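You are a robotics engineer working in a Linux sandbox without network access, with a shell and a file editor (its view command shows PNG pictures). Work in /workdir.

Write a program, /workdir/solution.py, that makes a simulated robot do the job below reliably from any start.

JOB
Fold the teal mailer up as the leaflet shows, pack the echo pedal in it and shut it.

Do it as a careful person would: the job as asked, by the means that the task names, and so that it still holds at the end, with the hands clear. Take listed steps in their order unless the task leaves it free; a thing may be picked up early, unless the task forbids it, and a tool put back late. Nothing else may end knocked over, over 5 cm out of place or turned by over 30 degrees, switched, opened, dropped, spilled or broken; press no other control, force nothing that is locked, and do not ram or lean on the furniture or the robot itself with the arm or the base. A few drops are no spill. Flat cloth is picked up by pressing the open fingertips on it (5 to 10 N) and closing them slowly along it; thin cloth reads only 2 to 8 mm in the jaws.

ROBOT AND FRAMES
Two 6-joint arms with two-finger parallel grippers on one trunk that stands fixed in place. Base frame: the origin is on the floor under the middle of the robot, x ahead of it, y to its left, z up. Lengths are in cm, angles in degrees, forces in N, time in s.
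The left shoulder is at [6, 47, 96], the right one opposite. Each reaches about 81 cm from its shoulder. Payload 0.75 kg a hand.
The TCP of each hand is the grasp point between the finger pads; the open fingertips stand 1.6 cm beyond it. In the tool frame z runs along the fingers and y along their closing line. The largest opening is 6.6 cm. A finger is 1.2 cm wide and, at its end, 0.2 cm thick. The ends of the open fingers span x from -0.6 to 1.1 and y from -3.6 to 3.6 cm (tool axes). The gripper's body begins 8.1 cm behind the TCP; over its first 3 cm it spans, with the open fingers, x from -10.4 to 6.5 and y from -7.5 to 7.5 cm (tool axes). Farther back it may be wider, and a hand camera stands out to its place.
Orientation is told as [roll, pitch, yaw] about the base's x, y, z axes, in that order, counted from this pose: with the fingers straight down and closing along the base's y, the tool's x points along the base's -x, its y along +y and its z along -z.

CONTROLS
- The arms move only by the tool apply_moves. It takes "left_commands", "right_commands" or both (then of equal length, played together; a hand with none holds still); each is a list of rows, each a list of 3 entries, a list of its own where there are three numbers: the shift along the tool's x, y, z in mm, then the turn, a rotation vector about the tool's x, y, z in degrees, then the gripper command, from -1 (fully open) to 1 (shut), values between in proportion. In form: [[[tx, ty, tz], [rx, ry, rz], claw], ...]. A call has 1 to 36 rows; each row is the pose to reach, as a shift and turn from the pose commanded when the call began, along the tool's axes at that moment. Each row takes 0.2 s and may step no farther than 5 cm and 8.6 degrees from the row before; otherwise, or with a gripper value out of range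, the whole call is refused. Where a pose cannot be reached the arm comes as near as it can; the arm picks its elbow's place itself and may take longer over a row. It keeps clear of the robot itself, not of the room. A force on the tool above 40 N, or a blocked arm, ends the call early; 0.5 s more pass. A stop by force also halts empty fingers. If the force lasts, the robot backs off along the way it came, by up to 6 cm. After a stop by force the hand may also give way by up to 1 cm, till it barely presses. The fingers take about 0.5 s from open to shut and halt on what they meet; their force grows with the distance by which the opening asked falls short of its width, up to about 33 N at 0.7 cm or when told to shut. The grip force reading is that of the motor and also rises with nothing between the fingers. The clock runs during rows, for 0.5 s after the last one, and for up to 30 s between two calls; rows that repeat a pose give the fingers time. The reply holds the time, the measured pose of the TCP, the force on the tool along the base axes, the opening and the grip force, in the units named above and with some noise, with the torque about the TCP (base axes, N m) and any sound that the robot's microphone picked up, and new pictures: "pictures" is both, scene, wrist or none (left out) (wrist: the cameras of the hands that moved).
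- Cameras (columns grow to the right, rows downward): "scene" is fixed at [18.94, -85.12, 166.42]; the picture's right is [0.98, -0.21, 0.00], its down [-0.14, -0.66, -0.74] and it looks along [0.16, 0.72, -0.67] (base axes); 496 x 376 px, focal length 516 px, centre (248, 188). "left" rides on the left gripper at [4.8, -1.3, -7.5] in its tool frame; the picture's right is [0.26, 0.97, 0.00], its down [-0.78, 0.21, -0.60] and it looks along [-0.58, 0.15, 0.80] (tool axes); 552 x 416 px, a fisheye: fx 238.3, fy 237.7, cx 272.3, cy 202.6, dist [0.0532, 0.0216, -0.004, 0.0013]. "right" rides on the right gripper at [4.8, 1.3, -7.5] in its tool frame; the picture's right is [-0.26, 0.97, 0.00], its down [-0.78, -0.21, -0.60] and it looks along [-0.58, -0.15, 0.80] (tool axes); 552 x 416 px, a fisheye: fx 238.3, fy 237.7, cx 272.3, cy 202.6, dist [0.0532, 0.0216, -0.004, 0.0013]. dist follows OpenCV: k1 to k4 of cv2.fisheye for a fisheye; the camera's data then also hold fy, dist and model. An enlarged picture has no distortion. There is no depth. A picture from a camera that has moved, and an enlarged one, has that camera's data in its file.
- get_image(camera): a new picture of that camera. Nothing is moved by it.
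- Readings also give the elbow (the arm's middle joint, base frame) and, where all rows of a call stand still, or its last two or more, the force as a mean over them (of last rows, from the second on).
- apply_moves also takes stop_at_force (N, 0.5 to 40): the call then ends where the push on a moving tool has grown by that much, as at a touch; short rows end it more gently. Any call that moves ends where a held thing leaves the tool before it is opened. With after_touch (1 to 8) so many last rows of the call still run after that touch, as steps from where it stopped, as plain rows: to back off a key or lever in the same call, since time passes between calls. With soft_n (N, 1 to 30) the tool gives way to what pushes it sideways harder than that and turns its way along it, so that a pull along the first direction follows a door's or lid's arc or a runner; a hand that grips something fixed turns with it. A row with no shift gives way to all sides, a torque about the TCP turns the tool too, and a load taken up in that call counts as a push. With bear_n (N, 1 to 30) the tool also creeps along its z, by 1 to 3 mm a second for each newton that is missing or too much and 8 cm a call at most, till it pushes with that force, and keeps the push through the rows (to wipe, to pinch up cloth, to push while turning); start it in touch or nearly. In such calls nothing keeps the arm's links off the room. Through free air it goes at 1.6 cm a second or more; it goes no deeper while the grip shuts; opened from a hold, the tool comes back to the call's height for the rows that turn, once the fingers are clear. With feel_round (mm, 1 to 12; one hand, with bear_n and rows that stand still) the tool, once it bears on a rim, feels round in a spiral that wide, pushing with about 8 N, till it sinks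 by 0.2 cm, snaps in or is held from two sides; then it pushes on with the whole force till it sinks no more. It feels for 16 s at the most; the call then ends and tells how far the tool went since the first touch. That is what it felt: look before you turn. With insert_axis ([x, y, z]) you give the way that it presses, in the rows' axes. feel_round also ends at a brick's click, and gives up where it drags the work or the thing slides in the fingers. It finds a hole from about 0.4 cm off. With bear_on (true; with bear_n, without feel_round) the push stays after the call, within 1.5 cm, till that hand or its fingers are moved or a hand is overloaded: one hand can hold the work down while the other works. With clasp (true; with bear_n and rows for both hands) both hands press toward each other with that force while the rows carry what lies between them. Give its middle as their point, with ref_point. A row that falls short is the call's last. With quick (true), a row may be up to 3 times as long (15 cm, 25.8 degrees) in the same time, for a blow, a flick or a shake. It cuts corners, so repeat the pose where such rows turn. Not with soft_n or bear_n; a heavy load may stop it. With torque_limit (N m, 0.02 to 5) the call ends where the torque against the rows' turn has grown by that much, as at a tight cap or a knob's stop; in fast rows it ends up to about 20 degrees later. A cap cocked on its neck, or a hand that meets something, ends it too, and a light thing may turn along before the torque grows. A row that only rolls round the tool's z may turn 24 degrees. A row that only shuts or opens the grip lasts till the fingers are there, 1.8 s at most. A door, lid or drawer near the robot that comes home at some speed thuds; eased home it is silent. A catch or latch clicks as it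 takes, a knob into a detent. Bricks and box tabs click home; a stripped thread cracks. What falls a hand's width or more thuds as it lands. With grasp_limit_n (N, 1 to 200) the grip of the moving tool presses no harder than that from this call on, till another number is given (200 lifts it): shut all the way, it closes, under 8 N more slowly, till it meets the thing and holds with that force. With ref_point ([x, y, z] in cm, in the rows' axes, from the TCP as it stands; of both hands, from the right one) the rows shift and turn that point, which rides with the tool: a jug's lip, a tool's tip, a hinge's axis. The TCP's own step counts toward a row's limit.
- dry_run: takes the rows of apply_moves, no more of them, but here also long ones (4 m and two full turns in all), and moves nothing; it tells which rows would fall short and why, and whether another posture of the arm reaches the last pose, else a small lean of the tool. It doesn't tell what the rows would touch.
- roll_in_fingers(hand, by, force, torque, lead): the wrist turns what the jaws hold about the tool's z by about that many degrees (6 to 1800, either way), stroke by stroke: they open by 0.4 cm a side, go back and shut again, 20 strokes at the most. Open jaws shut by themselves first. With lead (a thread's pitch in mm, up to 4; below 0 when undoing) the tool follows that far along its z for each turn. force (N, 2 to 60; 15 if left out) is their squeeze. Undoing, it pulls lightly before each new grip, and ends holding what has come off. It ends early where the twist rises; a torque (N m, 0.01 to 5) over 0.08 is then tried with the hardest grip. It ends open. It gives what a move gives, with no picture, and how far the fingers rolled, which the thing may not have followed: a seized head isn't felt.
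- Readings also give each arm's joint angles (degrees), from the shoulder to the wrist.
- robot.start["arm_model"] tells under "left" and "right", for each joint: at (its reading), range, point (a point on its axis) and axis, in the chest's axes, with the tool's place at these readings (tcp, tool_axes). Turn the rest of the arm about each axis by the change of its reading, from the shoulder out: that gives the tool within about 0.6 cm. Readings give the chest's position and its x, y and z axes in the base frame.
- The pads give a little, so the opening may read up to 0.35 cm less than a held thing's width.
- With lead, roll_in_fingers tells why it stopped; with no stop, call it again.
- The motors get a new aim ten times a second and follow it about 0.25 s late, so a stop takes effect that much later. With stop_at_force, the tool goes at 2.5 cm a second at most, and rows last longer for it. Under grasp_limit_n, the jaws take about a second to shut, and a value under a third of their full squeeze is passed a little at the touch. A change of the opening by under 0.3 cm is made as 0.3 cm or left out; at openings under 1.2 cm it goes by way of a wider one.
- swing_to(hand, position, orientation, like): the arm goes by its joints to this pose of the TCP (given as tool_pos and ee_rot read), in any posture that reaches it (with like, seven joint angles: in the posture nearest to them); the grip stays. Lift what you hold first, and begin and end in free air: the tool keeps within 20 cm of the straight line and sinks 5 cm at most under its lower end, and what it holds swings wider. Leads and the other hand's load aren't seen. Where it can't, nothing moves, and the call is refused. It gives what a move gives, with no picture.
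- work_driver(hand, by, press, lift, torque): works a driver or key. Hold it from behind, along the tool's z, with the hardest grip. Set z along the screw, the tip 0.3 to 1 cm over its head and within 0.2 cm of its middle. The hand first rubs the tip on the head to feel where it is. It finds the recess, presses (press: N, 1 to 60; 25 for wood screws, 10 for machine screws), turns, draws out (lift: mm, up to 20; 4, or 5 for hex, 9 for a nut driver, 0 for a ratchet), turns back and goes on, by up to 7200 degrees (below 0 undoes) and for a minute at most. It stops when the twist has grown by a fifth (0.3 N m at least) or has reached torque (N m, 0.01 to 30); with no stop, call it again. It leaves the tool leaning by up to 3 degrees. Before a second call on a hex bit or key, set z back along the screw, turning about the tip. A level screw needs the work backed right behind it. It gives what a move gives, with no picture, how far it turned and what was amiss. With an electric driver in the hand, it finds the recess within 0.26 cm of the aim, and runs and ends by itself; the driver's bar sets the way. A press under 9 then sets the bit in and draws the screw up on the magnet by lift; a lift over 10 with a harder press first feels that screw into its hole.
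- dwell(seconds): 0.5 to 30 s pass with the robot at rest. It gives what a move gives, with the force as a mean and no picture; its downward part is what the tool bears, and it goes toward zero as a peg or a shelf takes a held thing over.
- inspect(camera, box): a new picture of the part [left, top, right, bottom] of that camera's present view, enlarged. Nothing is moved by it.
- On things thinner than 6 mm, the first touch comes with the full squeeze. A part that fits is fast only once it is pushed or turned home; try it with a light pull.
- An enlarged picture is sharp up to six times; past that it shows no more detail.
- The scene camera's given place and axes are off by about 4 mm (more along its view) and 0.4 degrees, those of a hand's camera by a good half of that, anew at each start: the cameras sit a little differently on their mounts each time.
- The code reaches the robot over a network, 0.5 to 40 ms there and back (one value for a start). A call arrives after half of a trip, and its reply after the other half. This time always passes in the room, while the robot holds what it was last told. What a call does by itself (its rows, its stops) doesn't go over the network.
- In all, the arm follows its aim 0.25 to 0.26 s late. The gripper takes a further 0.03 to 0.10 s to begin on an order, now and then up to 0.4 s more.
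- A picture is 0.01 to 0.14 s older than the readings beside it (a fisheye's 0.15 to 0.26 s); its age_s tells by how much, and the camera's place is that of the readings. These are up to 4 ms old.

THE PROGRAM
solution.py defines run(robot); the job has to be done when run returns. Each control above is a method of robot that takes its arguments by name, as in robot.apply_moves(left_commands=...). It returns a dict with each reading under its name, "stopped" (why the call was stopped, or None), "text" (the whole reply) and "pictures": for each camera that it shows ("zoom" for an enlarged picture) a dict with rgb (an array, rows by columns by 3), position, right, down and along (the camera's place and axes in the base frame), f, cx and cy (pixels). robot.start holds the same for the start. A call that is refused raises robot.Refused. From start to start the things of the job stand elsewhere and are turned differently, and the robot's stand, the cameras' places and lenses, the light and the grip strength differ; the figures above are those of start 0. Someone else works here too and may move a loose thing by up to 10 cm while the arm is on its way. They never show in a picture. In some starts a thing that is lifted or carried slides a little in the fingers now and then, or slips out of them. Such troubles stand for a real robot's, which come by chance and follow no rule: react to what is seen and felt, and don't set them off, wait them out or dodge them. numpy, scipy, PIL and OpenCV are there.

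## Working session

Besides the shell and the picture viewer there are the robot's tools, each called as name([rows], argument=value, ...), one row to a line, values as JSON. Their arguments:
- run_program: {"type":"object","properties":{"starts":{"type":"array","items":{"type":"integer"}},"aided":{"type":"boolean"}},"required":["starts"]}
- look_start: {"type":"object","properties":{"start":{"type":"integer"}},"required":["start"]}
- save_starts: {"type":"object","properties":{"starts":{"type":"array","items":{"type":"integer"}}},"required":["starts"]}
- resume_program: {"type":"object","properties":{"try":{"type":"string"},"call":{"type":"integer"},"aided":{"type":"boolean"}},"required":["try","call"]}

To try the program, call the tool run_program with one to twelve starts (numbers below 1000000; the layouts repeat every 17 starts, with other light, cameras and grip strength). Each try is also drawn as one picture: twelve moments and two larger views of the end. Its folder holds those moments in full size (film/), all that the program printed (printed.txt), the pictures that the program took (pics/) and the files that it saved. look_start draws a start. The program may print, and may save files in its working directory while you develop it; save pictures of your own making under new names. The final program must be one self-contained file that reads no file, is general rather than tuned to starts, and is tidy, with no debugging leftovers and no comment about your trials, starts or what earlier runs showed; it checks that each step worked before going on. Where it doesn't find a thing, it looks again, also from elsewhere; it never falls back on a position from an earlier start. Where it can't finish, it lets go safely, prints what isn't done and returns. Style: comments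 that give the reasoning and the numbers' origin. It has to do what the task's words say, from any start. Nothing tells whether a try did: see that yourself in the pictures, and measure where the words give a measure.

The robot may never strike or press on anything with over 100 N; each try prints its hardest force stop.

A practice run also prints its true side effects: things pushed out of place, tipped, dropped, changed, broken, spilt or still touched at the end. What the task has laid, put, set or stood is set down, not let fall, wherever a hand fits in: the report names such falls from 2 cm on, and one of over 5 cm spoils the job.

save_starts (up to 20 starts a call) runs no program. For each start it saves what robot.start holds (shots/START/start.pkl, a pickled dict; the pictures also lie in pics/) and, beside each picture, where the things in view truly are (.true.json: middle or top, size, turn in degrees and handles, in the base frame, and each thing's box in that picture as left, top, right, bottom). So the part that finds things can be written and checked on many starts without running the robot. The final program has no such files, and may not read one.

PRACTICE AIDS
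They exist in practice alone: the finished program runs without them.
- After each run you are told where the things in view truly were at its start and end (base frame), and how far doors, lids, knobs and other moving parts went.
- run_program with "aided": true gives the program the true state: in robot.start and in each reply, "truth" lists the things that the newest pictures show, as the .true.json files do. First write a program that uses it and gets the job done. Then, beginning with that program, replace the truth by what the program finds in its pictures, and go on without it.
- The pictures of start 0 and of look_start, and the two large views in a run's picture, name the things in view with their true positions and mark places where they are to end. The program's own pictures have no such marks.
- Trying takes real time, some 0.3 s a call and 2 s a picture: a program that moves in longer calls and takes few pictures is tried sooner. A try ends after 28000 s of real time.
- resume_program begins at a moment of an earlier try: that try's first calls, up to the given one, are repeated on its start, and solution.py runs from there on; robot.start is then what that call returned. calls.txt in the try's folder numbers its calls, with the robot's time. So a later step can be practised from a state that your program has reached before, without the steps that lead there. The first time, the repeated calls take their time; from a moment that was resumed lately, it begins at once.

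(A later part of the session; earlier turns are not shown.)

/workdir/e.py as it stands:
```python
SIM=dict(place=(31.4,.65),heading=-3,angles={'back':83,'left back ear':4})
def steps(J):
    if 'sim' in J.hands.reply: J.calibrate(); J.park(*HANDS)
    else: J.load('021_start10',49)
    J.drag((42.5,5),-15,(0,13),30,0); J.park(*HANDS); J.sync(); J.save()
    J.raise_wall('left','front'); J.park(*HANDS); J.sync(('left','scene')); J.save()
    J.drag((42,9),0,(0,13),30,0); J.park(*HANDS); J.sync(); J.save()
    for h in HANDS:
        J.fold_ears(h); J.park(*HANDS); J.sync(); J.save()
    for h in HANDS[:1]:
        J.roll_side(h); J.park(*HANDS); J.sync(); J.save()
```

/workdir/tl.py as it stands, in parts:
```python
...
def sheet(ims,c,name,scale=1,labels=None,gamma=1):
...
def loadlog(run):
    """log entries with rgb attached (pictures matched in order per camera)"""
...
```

resume_program(try="021_start10", call=49, aided=true)

```text
start 10: the program ran to its end; ended at 340 s after 124 calls; force stops 0; side effects: none; picture: runs/025_start10/film.png
truly, at the start (base frame, cm): teal mailer middle [31.6, -4.0, 74.1], turned -71.0 degrees; echo pedal middle [60.5, -25.0, 76.1], turned 32.0 degrees; teal mailer inside top [32.0, -3.9, 74.3], turned -71.0 degrees; teal mailer left back ear middle [35.7, 10.2, 74.1], turned to 0.0 degrees (shut 90.0, open 0.0); teal mailer left outer wall middle [27.5, 7.9, 74.1], turned to -0.0 degrees (shut 90.0, open 0.0); teal mailer left wall top middle [26.5, 10.8, 74.1], turned to 0.0 degrees (shut 90.0, open 0.0); teal mailer left inner wall middle [25.5, 13.7, 74.1], turned to 0.0 degrees (shut 90.0, open 0.0); teal mailer left lid wing middle [44.4, 11.8, 74.1], turned to 0.0 degrees (shut 90.0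, open 0.0); teal mailer back wall middle [39.8, -1.2, 74.1], turned to -0.0 degrees (shut 90.0, open 0.0); teal mailer lid middle [47.8, 1.6, 74.1], turned to -0.0 degrees (shut 90.0, open 0.0); teal mailer left front ear middle [19.6, 4.7, 74.1], turned to -0.0 degrees (shut 90.0, open 0.0); teal mailer right inner wall middle [37.7, -21.7, 74.1], turned to 0.0 degrees (shut 90.0, open 0.0); teal mailer right wall top middle [36.7, -18.8, 74.1], turned to 0.0 degrees (shut 90.0, open 0.0); teal mailer front wall middle [23.4, -6.8, 74.1], turned to 0.0 degrees (shut 90.0, open 0.0); teal mailer right outer wall middle [35.7, -15.9, 74.1], turned to -0.0 degrees (shut 90.0, open 0.0); teal mailer right front ear middle [27.5, -18.2, 74.1], turned to -0.0 degrees (shut 90.0, open 0.0)
truly, at the end (base frame, cm): teal mailer middle [42.5, 8.9, 74.1], turned -93.0 degrees; echo pedal middle [60.5, -25.0, 76.1], turned 32.0 degrees; teal mailer inside top [42.9, 8.9, 74.3], turned -93.0 degrees; teal mailer left inner wall middle [43.3, 25.4, 77.4], turned to 5.0 degrees (shut 90.0, open 0.0); teal mailer right lid wing middle [51.7, -2.2, 84.9], turned to 0.0 degrees (shut 90.0, open 0.0); teal mailer left lid wing middle [52.7, 19.2, 84.9], turned to 0.1 degrees (shut 90.0, open 0.0); teal mailer right inner wall middle [41.7, -9.7, 74.3], turned to 1.0 degrees (shut 90.0, open 0.0); teal mailer left wall top middle [43.2, 24.4, 74.5], turned to 66.4 degrees (shut 90.0, open 0.0); teal mailer right wall top middle [41.8, -6.7, 74.2], turned to 1.1 degrees (shut 90.0, open 0.0); teal mailer left front ear middle [36.7, 21.3, 76.7], turned to 2.8 degrees (shut 90.0, open 0.0); teal mailer left outer wall middle [43.1, 21.5, 74.2], turned to 0.4 degrees (shut 90.0, open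 0.0); teal mailer left back ear middle [47.3, 18.2, 77.5], turned to 89.9 degrees (shut 90.0, open 0.0); teal mailer right outer wall middle [41.9, -3.6, 74.2], turned to 0.2 degrees (shut 90.0, open 0.0); teal mailer right back ear middle [46.4, -0.5, 77.5], turned to 94.0 degrees (shut 90.0, open 0.0); teal mailer right front ear middle [38.2, -0.4, 77.3], turned to 89.4 degrees (shut 90.0, open 0.0); teal mailer lid middle [52.1, 8.5, 84.8], turned to -0.3 degrees (shut 90.0, open 0.0)
truly, parts that move: teal mailer left back ear turns from 90 (shut) to 0 (open) degrees: 0 at the start, 0 to 155.6 on the way, 89.9 at the end; teal mailer left outer wall turns from 90 (shut) to 0 (open) degrees: -0 at the start, -0.1 to 2.7 on the way, 0.4 at the end; teal mailer left wall top turns from 90 (shut) to 0 (open) degrees: 0 at the start, 0 to 66.5 on the way, 66.4 at the end; teal mailer left inner wall turns from 90 (shut) to 0 (open) degrees: 0 at the start, -1.1 to 14.1 on the way, 5 at the end; teal mailer left lid wing turns from 90 (shut) to 0 (open) degrees: 0 at the start, 0 to 0.1 on the way, 0.1 at the end; teal mailer back wall turns from 90 (shut) to 0 (open) degrees: -0 at the start, -0 to 83 on the way, 70.8 at the end; teal mailer lid turns from 90 (shut) to 0 (open) degrees: -0 at the start, -0.3 to -0 on the way, -0.3 at the end; teal mailer left front ear turns from 90 (shut) to 0 (open) degrees: -0 at the start, -23.7 to 50.8 on the way, 2.8 at the end
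.fe-5 r.be-4
saved at call 89
97 left back ear [42.01 8.50 h-2.3] front84 back72 l.fe3 l.be156 r.fe-5 r.be-4 l[-0.11 0.07 -0.14]F[-1 0 0] r[ 0.06 -0.14 0.04]F[-3 -2 14]
105 left front ear [42.18 8.40 h-2.9] front84 back72 l.fe3 l.be90 r.W1 r.fe-5 r.be-4 l[ 0.32 -0.17 0.76]F[ 1 -1 3] r[ 0.11 -0.26 0.06]F[-2 -3 13]
111 sync [42.38 8.80 h-4.0] front84? back72? l.fe3 l.be90 r.W1 r.fe-5 r.be-4
saved at call 111
119 right back ear [42.39 8.78 h-4.0] front84 back71 l.fe3 l.be90 r.W1 r.fe-5 r.be162 l[0.1 0.28 0.02]F[ 2 1 12] r[-0.09 -0.12 -0.14]F[ 1 1 -2]
127 right front ear [42.52 8.77 h-3.4] front80 back71 l.fe3 l.be90 r.W1 r.I1 r.fe154 r.be94 l[0.11 0.28 0.02]F[ 1 1 13] r[ 0.17 -0.15 0.11]F[4 6 0]
133 sync [42.52 8.75 h-3.4] front80? back71? l.fe3 l.be90 r.W1 r.I1 r.fe90 r.be94
saved at call 133
   139 table [-1.05 22.52  0.07] [-1  4 11]
   140 edge [-0.76 21.4   0.07] [-4  8  6]
142 up [42.59 8.85 h-3.4] front77 back71 l.O3 l.W25 l.I14 l.fe3 l.be90 r.W1 r.I1? r.fe90 r.be94 l[ 0.12 0.51 -0.09]F[ 1 2 -2] r[ 0.13 -0.08 0.25]F[-3 -5 15]
145 sync [42.50 8.89 h-2.9] front77 back71 l.W6 l.I-1 l.fe3 l.be90 r.W1 r.I1 r.fe90 r.be94
   148 table [-1.08 22.51  0.07] [-9  3  9]
   149 edge [-0.77 20.95  0.06] [-1  3  1]
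151 up [42.51 8.89 h-2.8] front77 back71 l.O3 l.W27 l.I13 l.fe3 l.be90 r.W1 r.I1? r.fe90 r.be94 l[ 0.1  0.42 -0.07]F[-1 3 -2] r[ 0.09 -0.05 0.24]F[-2 -3 15]
154 sync [42.51 8.89 h-2.9] front77 back71 l.W8 l.I-1 l.fe3 l.be90 r.W1 r.I1 r.fe90 r.be94
157 lifted [42.47 8.89 h-2.6] front77 back71 l.W24 l.I-1 l.fe3 l.be90 r.W1 r.I1? r.fe90 r.be94 l[-0.04 0.09 -0.1 ]F[ 4 -1 -2] r[ 0.08 -0.05 0.24]F[ 0 -2 15]
159 rest [42.48 8.90 h-2.6] front77 back71 l.W24 l.I-1 l.fe3 l.be90 r.W1 r.I1 r.fe90 r.be94 l[-0.16 -0.01 -0.1 ]F[-3 -1 0] r[ 0.08 -0.05 0.24]F[ 0 -3 14]
161 over [42.48 8.90 h-2.7] front77 back71 l.W66 l.I5 l.fe3 l.be90 r.W1 r.I1? r.fe90 r.be94 l[ 0.01 0.04 -0.06]F[-2 0 0] r[ 0.08 -0.05 0.24]F[ 0 -2 15]
165 down [42.52 8.95 h-2.6] front77 back71 l.W66 l.I5 l.fe3 l.be90 r.W1? r.I1 r.fe89 r.be94 l[-0.08 0.14 -0.06]F[ 1 0 -1] r[ 0.  0.06 -0.05]F[-1 0 -2]
168 pinched [42.52 8.95 h-2.6] front77 back71 l.W66 l.I5 l.fe3 l.be90 r.W1 r.I1 r.fe89 r.be94? l[-0.04 0.03 0.01]F[1 0 0] r[ 0.03 0.06 -0. ]F[ 0 -1 -2]
171 done [42.51 8.94 h-2.6] front77 back71 l.W66 l.I5 l.fe3 l.be90 r.W1 r.I1 r.fe89? r.be94? l[-0.14 0.01 -0.26]F[-1 1 -1] r[0.03 0.07 0.02]F[ 0 0 -1]
173 sync [42.52 8.95 h-2.6] front77? back71? l.W66 l.I5 l.fe3 l.be90 r.W1 r.I1 r.fe89 r.be94
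saved at call 173
```

```bash
cd /workdir && head -c 2500 runs/025_start10/printed.txt; python3 - <<'E'
from tl import *
fs=sorted(glob.glob('runs/025_start10/pics/*.png')); print([f.split('/')[-1] for f in fs][:18]); ff=sorted(glob.glob('runs/025_start10/film/*.png'));print([f.split('/')[-1] for f in ff])
log=loadlog('runs/025_start10')
for i,(n,a,r) in enumerate(log):
    if 99<=49+i<=107 and n=='apply_moves': print(49+i,round(r['t']),r['left_tool_pos'],r['left_wrist_force'],r['left_ee_rot'],r['left_joint angles'])
P=lambda k:list(log[k-49][2]['pictures'].values())[0]['file']
sheet([P(89),P(97),P(105),P(111),P(127),P(173)],3,'m1.png',.8)
E
```

```text
56 sync [41.20 4.58 h-12.8] front3? back83? l.fe1 l.be3 r.fe1 r.be-4
saved at call 56
   62 table [-8.33 16.21  0.11] [-10   2   8]
   63 edge [-8.   14.92  0.12] [-4  7  2]
65 up [41.20 4.59 h-12.7] back76 l.fe51 l.be3 r.fe1 r.be-4 l[0.13 0.16 0.02]F[-1 1 -1] r[-0.1 -0.2  0.15]F[-1 -3 17]
67 sync [41.20 4.59 h-12.7] back76 l.fe22 l.be3 r.fe1 r.be-4
72 clamped [41.29 4.47 h-13.4] back76 l.fe46 l.be3 r.fe1 r.be-4 l[ 0.02 -0.03 0.03]F[-3 1 -2] r[-0.04 -0.21 0.16]F[-1 -3 15]
77 flat [41.71 4.40 h-10.9 TILT2] front144 back77 l.O2 l.fe-24 l.be3 r.fe-17 r.be-4? l[ 0.24 -0.08 0.58]F[-2 -1 4] r[-0.06 -0.06 -0.07]F[1 2 0]
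82 sync [41.87 4.68 h-8.8] front144? back77? l.O1 l.fe3 l.be3 r.fe-5 r.be-4
saved at call 82
89 sync [42.02 8.50 h-2.3] front144? back77? l.fe3 l.be3 r.fe-5 r.be-4
saved at call 89
97 left back ear [42.01 8.50 h-2.3] front84 back72 l.fe3 l.be156 r.fe-5 r.be-4 l[-0.11 0.07 -0.14]F[-1 0 0] r[ 0.06 -0.14 0.04]F[-3 -2 14]
105 left front ear [42.18 8.40 h-2.9] front84 back72 l.fe3 l.be90 r.W1 r.fe-5 r.be-4 l[ 0.32 -0.17 0.76]F[ 1 -1 3] r[ 0.11 -0.26 0.06]F[-2 -3 13]
111 sync [42.38 8.80 h-4.0] front84? back72? l.fe3 l.be90 r.W1 r.fe-5 r.be-4
saved at call 111
119 right back ear [42.39 8.78 h-4.0] front84 back71 l.fe3 l.be90 r.W1 r.fe-5 r.be162 l[0.1 0.28 0.02]F[ 2 1 12] r[-0.09 -0.12 -0.14]F[ 1 1 -2]
127 right front ear [42.52 8.77 h-3.4] front80 back71 l.fe3 l.be90 r.W1 r.I1 r.fe154 r.be94 l[0.11 0.28 0.02]F[ 1 1 13] r[ 0.17 -0.15 0.11]F[4 6 0]
133 sync [42.52 8.75 h-3.4] front80? back71? l.fe3 l.be90 r.W1 r.I1 r.fe90 r.be94
saved at call 133
   139 table [-1.05 22.52  0.07] [-1  4 11]
   140 edge [-0.76 21.4   0.07] [-4  8  6]
142 up [42.59 8.85 h-3.4] front77 back71 l.O3 l.W25 l.I14 l.fe3 l.be90 r.W1 r.I1? r.fe90 r.be94 l[ 0.12 0.51 -0.09]F[ 1 2 -2] r[ 0.13 -0.08 0.25]F[-3 -5 15]
145 sync [42.50 8.89 h-2.9] front77 back71 l.W6 l.I-1 l.fe3 l.be90 r.W1 r.I1 r.fe90 r.be94
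   148 table [-1.08 22.51  0.07] [-9  3  9]
   149 edge [-0.77 20.95  0.06] [-1  3  1]
151 up [42.51 8.89 h-2.8] front77 back71 l.O3 l.W27 l.I13 l.fe3 l.be90 r.W1 r.I1? r.fe90 r.be94 l[ 0.1  0.42 -0.07]F[-1 3 -2] r[ 0.09 -0.05 0.24]F[-2 -3 15]
154 sync [42.51 8.89 h-2.9] front77 back71 l.W8 l.I-1 l.fe3 l.be90 r.W1 r.I1 r.fe90 r.be94
157 lifted [42.47 8.89 h-2.6] front77 back71 l.W24 l.I-1 l.fe3 l.be90 r.W1 r.I1? r.fe90 r.be94 l[-0.04 0.09 -0.1 ]F[ 4 -1 -2] r[ 0.08 -0.05 0.24]F[ 0 -2 15]
159 rest [42.48 8.90 h-2.6] front77 back71 l.W24 l.I-1 l.fe3 l.be90 r.W1 r.I1 r.fe90 r.be94 l[-0.16['067_scene.png', '076_scene.png', '087_left.png', '089_left.png', '095_left.png', '102_left.png', '107_left.png', '108_scene.png', '116_scene.png', '125_left.png', '135_left.png', '142_scene.png', '151_right.png', '160_right.png', '167_scene.png', '176_left.png', '179_left.png', '180_scene.png']
['00_86s.png', '01_98s.png', '02_108s.png', '03_131s.png', '04_157s.png', '05_169s.png', '06_206s.png', '07_224s.png', '08_269s.png', '09_295s.png', '10_322s.png', '11_340s.png']
99 192 [46.38, 29.09, 83.76] [3.5, -0.2, -2.2] [-57.6, 1.4, 3.3] [1.5, 32.6, 0.0, 109.3, 71.3, 62.8, -44.5]
100 194 [43.5, 33.43, 91.79] [2.0, -0.9, -0.3] [-36.0, -9.6, -13.2] [2.4, 12.7, 0.0, 110.1, 42.4, 63.3, -35.8]
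101 198 [36.11, 24.55, 85.72] [1.6, -1.3, -2.3] [-7.4, 16.7, 93.6] [31.9, 7.7, 0.0, 124.8, 17.0, 32.8, 113.4]
102 200 [37.51, 22.76, 79.24] [-0.9, 0.7, -0.6] [-7.8, 16.5, 93.6] [33.4, 20.2, 0.0, 122.6, 22.2, 22.4, 108.6]
103 206 [40.32, 15.43, 76.18] [1.8, -1.4, 2.9] [-8.3, 17.3, 93.2] [39.7, 32.7, 0.0, 107.4, 17.6, 23.0, 118.9]
106 214 [41.32, 20.71, 75.96] [-2.7, -5.3, 10.0] [-9.6, 17.8, 93.1] [32.8, 29.9, 0.0, 114.3, 26.5, 19.3, 103.6]
107 215 [39.14, 23.9, 83.11] [-0.5, -1.0, 0.7] [-7.6, 16.7, 93.5] [30.2, 15.4, 0.0, 119.7, 18.9, 30.4, 109.7]
```

View /workdir/m1.png

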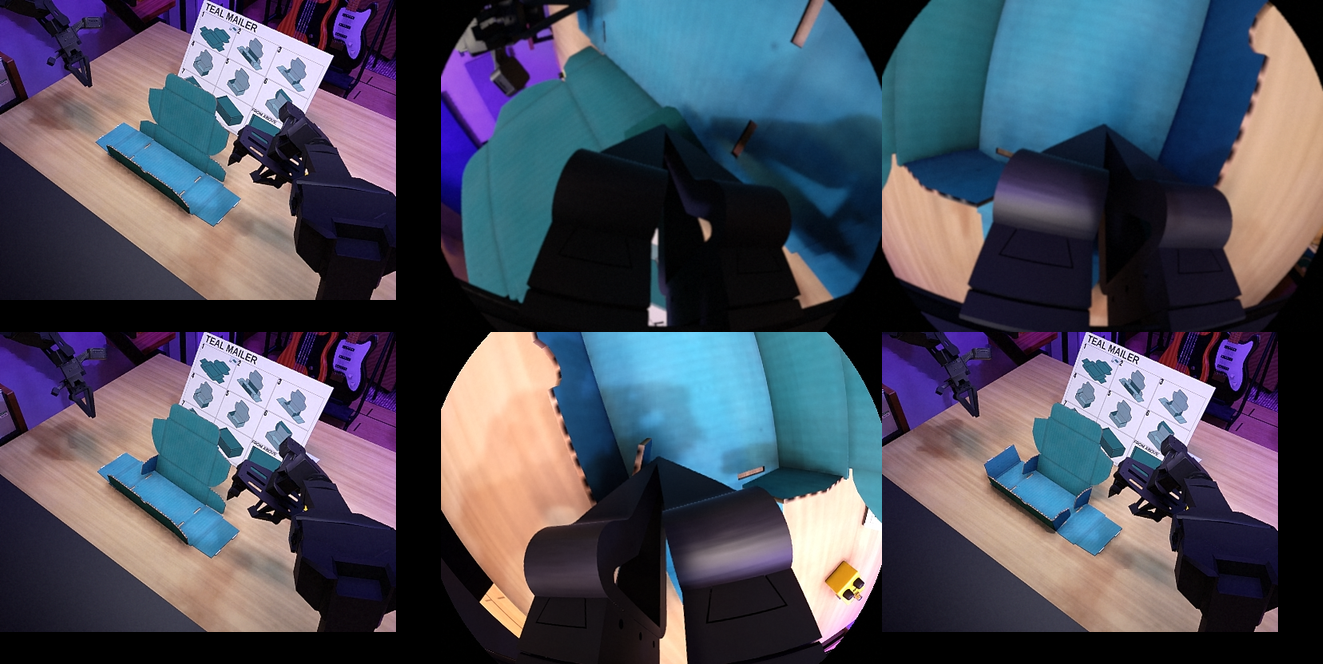

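```bash
cd /workdir && ls && wc -l src/*.py e.py sim.py
```

```text
build.py
cal.pkl
cal1.py
cal2.py
cal3.py
cal4.py
cal5.py
e.py
geo.py
ls.sh
m1.png
m2.png
pics
q1.py
runs
s1.py
s2.py
shots
sim.py
solution.py
src
start0
t1.py
t2.py
t3.py
t4.py
tl.py
   53 src/a_geom.py
  185 src/b_arm.py
  112 src/c_mailer.py
  196 src/d_see.py
   93 src/dev.py
  212 src/e_job.py
   24 src/kin0.py
   85 src/lib0.py
   44 src/model0.py
   11 e.py
  152 sim.py
 1167 total
```

```bash
cd /workdir && cat src/a_geom.py src/b_arm.py src/c_mailer.py
```

```text
import cv2
import numpy as np
from scipy.spatial.transform import Rotation

HANDS = ("left", "right")
SIDE = {"left": 1, "right": -1}
OTHER = {"left": "right", "right": "left"}
UP = np.array([0.0, 0.0, 1.0])


class GiveUp(Exception):
    """A step could not be done; the text says what is left undone."""


class Stopped(Exception):
    """The robot ended a call early."""


# ----------------------------------------------------------------------------- geometry

def rot(vector):
    """Rotation matrix of a rotation vector in degrees."""
    return cv2.Rodrigues(np.radians(np.array(vector, float)))[0]


def rotvec(matrix):
    return Rotation.from_matrix(matrix).as_rotvec(degrees=True)


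def unit(vector):
    vector = np.array(vector, float)
    return vector / (np.linalg.norm(vector, axis=-1, keepdims=True) + 1e-12)


def cos(degrees):
    return np.cos(np.radians(degrees))


def sin(degrees):
    return np.sin(np.radians(degrees))


def wrap(degrees, period=360.0):
    return (degrees + period / 2) % period - period / 2


def inside(polygon, points):
    """Which of the 2-D points lie in the polygon (even-odd rule)."""
    a, b = polygon, np.roll(polygon, -1, 0)
    x, y = points[:, :1], points[:, 1:2]
    cut = (b[:, 0] - a[:, 0]) * (y - a[:, 1]) / (b[:, 1] - a[:, 1] + 1e-12) + a[:, 0]
    return (((a[:, 1] > y) != (b[:, 1] > y)) & (x < cut)).sum(1) % 2 == 1


# ----------------------------------------------------------------------------- arms

# Link sizes (cm) as robot.start["arm_model"] gives them: the elbow stands 30 cm up and 6 cm ahead of the shoulder.
UPPER_ARM, FOREARM, WRIST_TO_TCP = np.array([6.0, 0.0, 30.0]), 30.0, 19.96
DOWN = np.diag([-1.0, 1.0, -1.0])                       # tool axes at roll = pitch = yaw = 0
FLANGE = np.array([[0.0, 0, 1], [0, 1, 0], [-1, 0, 0]])  # tool axes in the last link's frame
TIP = np.array([0.25, 0.0, 1.6])                        # midway between the fingertips, in the tool frame
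MAX_OPEN = 6.6
# A joint stops short of its command by its friction, and the shoulder also sags (degrees, command against reading).
# The shoulder's share of both grows with the weight it bears (per N m).
FRICTION, FRICTION_PER_LOAD = np.array([0.14, 0.62, 0.45, 0.25, 0.25, 0.2]), np.array([0, 0.074, 0, 0, 0, 0])
SAG, SAG_PER_LOAD = np.array([0.0, 0.33, 0.18, 0.0, 0.1, 0.0]), np.array([0, 0.14, 0, 0, 0, 0])
STIFFNESS = np.array([2.5, 4.0, 6.5, 1.25, 2.3, 0.3])    # N m per degree


class Arm:
    """One arm's kinematics. Poses are true ones (fingertip place, tool axes): the joints' offsets are added in."""

    def __init__(self, hand, reply):
        self.hand, self.side = hand, SIDE[hand]
        self.shoulder = np.round(np.array(reply["chest position"]) + reply["arm_model"][hand]["point"][1], 1)
        self.offset = np.zeros(6)   # true joint angle minus its reading
        self.mount = np.zeros(6)    # the camera's shift and turn on its mount, in tool axes
        self.read(reply)
        self.command = self.read_pose()   # the TCP pose that the robot was last told
        self.goal = self.pose() + (self.width,)
        self.push = np.zeros(3)

    def read(self, reply):
        self.tcp = np.array(reply[self.hand + "_tool_pos"], float)
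        self.axes = Rotation.from_euler("xyz", reply[self.hand + "_ee_rot"], degrees=True).as_matrix() @ DOWN
        self.joints = np.delete(np.array(reply[self.hand + "_joint angles"], float), 2)
        self.width = reply[self.hand + "_gripper_width"]
        self.force = np.array(reply[self.hand + "_wrist_force"], float)

    def read_pose(self):
        return self.tcp.copy(), self.axes.copy()

    def chain(self, q):
        """TCP, tool axes, and each joint's point and axis at the joint angles q."""
        s = self.side
        turns = [(0, 0, -s * q[0]), (0, q[1], 0), (0, q[2] - 90, 0), (-s * q[3], 0, 0), (0, q[4], 0), (-s * q[5], 0, 0)]
        local = [(0, 0, -s), (0, 1, 0), (0, 1, 0), (-s, 0, 0), (0, 1, 0), (-s, 0, 0)]
        links = {1: UPPER_ARM, 3: (FOREARM, 0, 0), 5: (WRIST_TO_TCP, 0, 0)}
        p, frame, points, axes = self.shoulder, np.eye(3), [], []
        for j in range(6):
            points.append(p)
            axes.append(frame @ local[j])
            frame = frame @ rot(turns[j])
            p = p + frame @ links.get(j, (0, 0, 0))
        return p, frame @ FLANGE, np.array(points), np.array(axes)

    def jacobian(self, q, point):
        """Shift (cm) of a point that rides with the tool, and the tool's turn, per degree of each joint."""
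        _, _, points, axes = self.chain(q)
        return np.vstack([np.radians(np.cross(axes, point - points)).T, axes.T])

    def load(self, q):
        """The arm's weight about the shoulder (N m), from 0.8 kg at the elbow, 0.7 at the wrist and 0.6 in the hand."""
        p, axes, points, joint_axes = self.chain(q)
        moment = np.array([0.8, 0.7, 0.6]) @ (np.array([points[2], points[4], p - 11 * axes[:, 2]]) - self.shoulder)
        return -0.0981 * np.cross(joint_axes[1], moment)[2]

    def solve(self, tip, axes):
        """Joint angles (elbow up) that put the fingertips there, and how far the wrist is short of full stretch."""
        wrist = tip - axes @ TIP - WRIST_TO_TCP * axes[:, 2] - self.shoulder
        upper, crank = np.linalg.norm(UPPER_ARM), np.degrees(np.arctan2(UPPER_ARM[0], UPPER_ARM[2]))
        slack = upper + FOREARM - np.linalg.norm(wrist)
        d = upper + FOREARM - max(slack, 0.2)
        heading = np.degrees(np.arctan2(wrist[1], wrist[0]))
        rise = np.degrees(np.arctan2(wrist[2], np.hypot(wrist[0], wrist[1])))
        lift = 90 - crank - rise - np.degrees(np.arccos((upper ** 2 + d ** 2 - FOREARM ** 2) / (2 * upper * d)))
        elbow = 180 + crank - np.degrees(np.arccos((upper ** 2 + FOREARM ** 2 - d ** 2) / (2 * upper * FOREARM)))
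        forearm = rot((0, 0, heading)) @ rot((0, lift + elbow - 90, 0))
        a, b, c = Rotation.from_matrix(forearm.T @ axes @ FLANGE.T).as_euler("XYX", degrees=True)
        return np.array([-self.side * heading, lift, elbow, -self.side * a, b, -self.side * c]), slack

    def correction(self, joints):
        """The rigid motion (turn, shift) that takes the tool as read to the tool as it truly is."""
        p, axes = self.chain(joints)[:2]
        true_p, true_axes = self.chain(joints + self.offset)[:2]
        turn = true_axes @ axes.T
        return turn, true_p - turn @ p

    def pose(self):
        turn, shift = self.correction(self.joints)
        return turn @ (self.tcp + self.axes @ TIP) + shift, turn @ self.axes


class Hands:
    """Plays paths of true fingertip poses on one or both arms."""

    def __init__(self, robot):
        self.robot = robot
        self.arms = {hand: Arm(hand, robot.start) for hand in HANDS}
        self.reply = robot.start

    def __getitem__(self, hand):
        return self.arms[hand]

    def take(self, reply):
        self.reply = reply
        for arm in self.arms.values():
            arm.read(reply)

    def swing(self, hand, tip, axes):
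        """Go by swing_to, which also tells exactly what pose is commanded."""
        arm = self[hand]
        q = arm.solve(tip, axes)[0]
        q = q - arm.offset - SAG - SAG_PER_LOAD * arm.load(q)
        p, told = arm.chain(q)[:2]
        angles = Rotation.from_matrix(told @ DOWN).as_euler("xyz", degrees=True)
        self.take(self.robot.swing_to(hand=hand, position=p.tolist(), orientation=angles.tolist(),
                                      like=np.insert(q, 2, 0).tolist()))
        arm.command, arm.goal, arm.push = (p, told), (tip, axes, arm.goal[2]), np.zeros(3)

    def play(self, paths, speed=12.0, turn_speed=35.0, rest=1, pictures=None, **options):
        """paths: hand -> list of (tip, axes, opening, push in N), played together."""
        rows = self.spread(paths, 0.2 * speed, 0.2 * turn_speed)
        commands = {hand: self.commands(self[hand], rows[hand], rest) for hand in paths}
        queue = list(zip(*commands.values()))
        told = [self[hand].command for hand in paths]
        queue = within_limits(told, queue)
        for first in range(0, len(queue), 36):
            part, arguments = queue[first:first + 36], dict(options)
            for k, hand in enumerate(paths):
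                p0, axes0 = self[hand].command
                arguments[hand + "_commands"] = [
                    [(10 * axes0.T @ (row[k][0] - p0)).tolist(), rotvec(axes0.T @ row[k][1]).tolist(),
                     float(np.clip(1 - 2 * row[k][2] / MAX_OPEN, -1, 1))] for row in part]
            if pictures and first + 36 >= len(queue):
                arguments["pictures"] = pictures
            self.take(self.robot.apply_moves(**arguments))
            for k, hand in enumerate(paths):
                self[hand].command = part[-1][k][:2]
            if self.reply["stopped"]:
                # A stop leaves the measured pose as the commanded one.
                for arm in self.arms.values():
                    arm.command, arm.goal, arm.push = arm.read_pose(), arm.pose() + (arm.goal[2],), np.zeros(3)
                raise Stopped(self.reply["stopped"])
        for hand in paths:
            self[hand].goal, self[hand].push = rows[hand][-1][:3], rows[hand][-1][3]

    def spread(self, paths, step, turn_step):
        """Fill the paths in with rows no farther apart than step (cm) and turn_step (degrees)."""
        rows = {hand: [self[hand].goal + (self[hand].push,)] for hand in paths}
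        for points in zip(*paths.values()):
            legs = {hand: (rows[hand][-1], point) for hand, point in zip(paths, points)}
            count = max(max(np.linalg.norm(b[0] - a[0]) / step, np.linalg.norm(rotvec(a[1].T @ b[1])) / turn_step,
                            abs(b[2] - a[2]) / 2.5, np.linalg.norm(b[3] - a[3]) / 6, 1) for a, b in legs.values())
            count = int(np.ceil(count - 1e-6))
            for hand, (a, b) in legs.items():
                turn = rotvec(a[1].T @ b[1])
                for f in np.arange(1, count + 1) / count:
                    rows[hand].append((a[0] + f * (b[0] - a[0]), a[1] @ rot(f * turn), a[2] + f * (b[2] - a[2]),
                                       a[3] + f * (b[3] - a[3])))
        return rows

    @staticmethod
    def commands(arm, rows, rest):
        """TCP commands for the rows: each joint is led by its friction while it moves, and by the push asked for."""
        q = np.array([arm.solve(tip, axes)[0] for tip, axes, _, _ in rows])
        give = np.array([0.573 * arm.jacobian(a, row[0])[:3].T @ row[3] / STIFFNESS for a, row in zip(q, rows)])
        load = np.array([[arm.load(a)] for a in q[1:]])
        lead = np.tanh(np.diff(q + 0.15 * give, axis=0) / 0.05) * (FRICTION + FRICTION_PER_LOAD * load)
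        aims = q[1:] + give[1:] - arm.offset - SAG - SAG_PER_LOAD * load
        # The last lead is kept till the joints have arrived and then dropped, or they would creep on past the goal.
        aims = np.vstack([aims + lead] + [aims[-1] + lead[-1]] * rest + [aims[-1]])
        widths = [row[2] for row in rows[1:]] + [rows[-1][2]] * (rest + 1)
        return [arm.chain(aim)[:2] + (width,) for aim, width in zip(aims, widths)]


def within_limits(told, queue):
    """Split any row that would step farther than a row may (5 cm, 8.6 degrees)."""
    result = []
    for row in queue:
        count = int(np.ceil(max(max(np.linalg.norm(b[0] - a[0]) / 4.9, np.linalg.norm(rotvec(a[1].T @ b[1])) / 8.5, 1)
                                for a, b in zip(told, row))))
        for f in np.arange(1, count + 1) / count:
            result.append([(a[0] + f * (b[0] - a[0]), a[1] @ rot(f * rotvec(a[1].T @ b[1])), b[2])
                           for a, b in zip(told, row)])
        told = row
    return result


# ----------------------------------------------------------------------------- the mailer

CARD = 0.3   # thickness (cm)


class Panel:
    """A stiff piece of the blank: its outline when flat, and the crease by which it hangs on its parent."""

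    def __init__(self, parent, outline, pivot, axis):
        self.parent, self.outline = parent, np.array(outline, float)
        self.pivot, self.axis = np.array([*pivot, CARD / 2]), np.array([*axis, 0.0])


def cutting_pattern():
    """The blank as measured on rectified pictures, in cm: u from the base's middle toward the lid, v to the left."""
    def mirrored(half, axis):
        other = np.array(half, float)[::-1]
        other[:, axis] *= -1
        return np.vstack([half, other])

    panels = {
        "base": Panel(None, mirrored([(-5.9, 9.83), (5.9, 9.83)], 1), (0, 0), (1, 0)),
        "front": Panel("base", mirrored([(-5.9, 9.55), (-11.38, 9.55), (-11.38, 1.0), (-10.7, 0.7), (-10.4, 0.1)], 1),
                       (-5.9, 0), (0, 1)),
        "back": Panel("base", mirrored([(5.9, 9.55), (11.39, 9.55)], 1), (5.9, 0), (0, -1)),
        "lid": Panel("back", mirrored([(11.39, 8.75), (22.9, 8.75)], 1), (11.39, 0), (0, -1)),
        "flap": Panel("lid", mirrored([(22.88, 8.27), (25.6, 8.27), (26.44, 8.1), (27.15, 7.62), (27.63, 6.9),
                                       (27.8, 6.07)], 1), (22.88, 0), (0, -1))}
    ear = np.array([(6.2, 9.49), (6.2, 14.6), (6.6, 15.0), (9.6, 15.0), (10.98, 12.5), (11.2, 9.49)])
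    wing = [(11.7, 8.7), (11.8, 9.45), (12.25, 10.25), (12.95, 11.0), (13.8, 11.66), (15.05, 12.52), (16.45, 13.33),
            (20.6, 13.33), (22.2, 8.7)]
    inner = mirrored([(5.62, 16.02), (5.35, 21.33), (4.2, 21.33), (4.05, 21.6), (2.15, 21.6), (2.0, 21.33)], 0)
    for hand, s in SIDE.items():
        for name, parent, outline, crease in (
                ("outer", "base", mirrored([(6.05, 9.83), (6.05, 15.34)], 0), 9.83),
                ("top", hand + " outer", mirrored([(5.65, 15.34), (5.62, 16.02)], 0), 15.34),
                ("inner", hand + " top", inner, 16.02),
                ("front ear", "front", ear * (-1, 1), 9.49),
                ("back ear", "back", ear, 9.49),
                ("wing", "lid", wing, 8.7)):
            panels[f"{hand} {name}"] = Panel(parent, np.array(outline) * (1, s), (0, s * crease), (s, 0))
    return panels


PANELS = cutting_pattern()
NAMES = list(PANELS)
CREASES = NAMES[1:]


def ancestors(name):
    return [] if name == "base" else [name] + ancestors(PANELS[name].parent)


def cut_edges(step=0.4):
    """Points along the cut edges of the flat blank: panel number, place, direction along and direction outward."""
    number, place, along, outward = [], [], [], []
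    for k, panel in enumerate(PANELS.values()):
        for a, b in zip(panel.outline, np.roll(panel.outline, -1, 0)):
            t, count = unit(b - a), max(1, round(np.linalg.norm(b - a) / step))
            n = np.array([t[1], -t[0]])
            n = -n if inside(panel.outline, ((a + b) / 2 + 0.02 * n)[None])[0] else n
            points = a + (np.arange(count)[:, None] + 0.5) / count * (b - a)
            creased = np.any([inside(other.outline, points + 0.08 * n) for other in PANELS.values()], 0)
            for point in points[~creased]:
                number.append(k)
                place.append([*point, CARD / 2])
                along.append([*t, 0])
                outward.append([*n, 0])
    return np.array(number), np.array(place), np.array(along), np.array(outward)


EDGE_PANEL, EDGE_PLACE, EDGE_ALONG, EDGE_OUT = cut_edges()
# MOVED_BY[panel, crease]: whether folding that crease moves that panel.
MOVED_BY = np.array([[crease in ancestors(name) for crease in CREASES] for name in NAMES])


class Mailer:
    """Where the mailer lies and how far each crease is folded (degrees, 0 flat, 90 as in the finished box)."""

    def __init__(self, place, heading, angles=None):
        self.place, self.heading = np.array(place, float), float(heading)
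        self.angles = dict(angles or dict.fromkeys(CREASES, 0.0))

    def folded(self, angles):
        return Mailer(self.place, self.heading, {**self.angles, **angles})

    @property
    def axes(self):
        return rot((0, 0, self.heading))

    def world(self, point):
        return self.place + np.asarray(point, float) @ self.axes.T

    def local(self, point):
        return (np.asarray(point, float) - self.place) @ self.axes

    def frames(self):
        """For each panel, the turn and shift that take it from the flat pattern to the base frame."""
        frames = {"base": (self.axes, self.place)}
        for name in CREASES:
            panel = PANELS[name]
            turn, shift = frames[panel.parent]
            fold = rot(panel.axis * self.angles[name])
            frames[name] = turn @ fold, shift + turn @ (panel.pivot - fold @ panel.pivot)
        return frames

    def point(self, name, flat):
        """Where a point (u, v, height over the table) of the flat panel now is."""
        turn, shift = self.frames()[name]
        return shift + turn @ np.array(flat, float)
```

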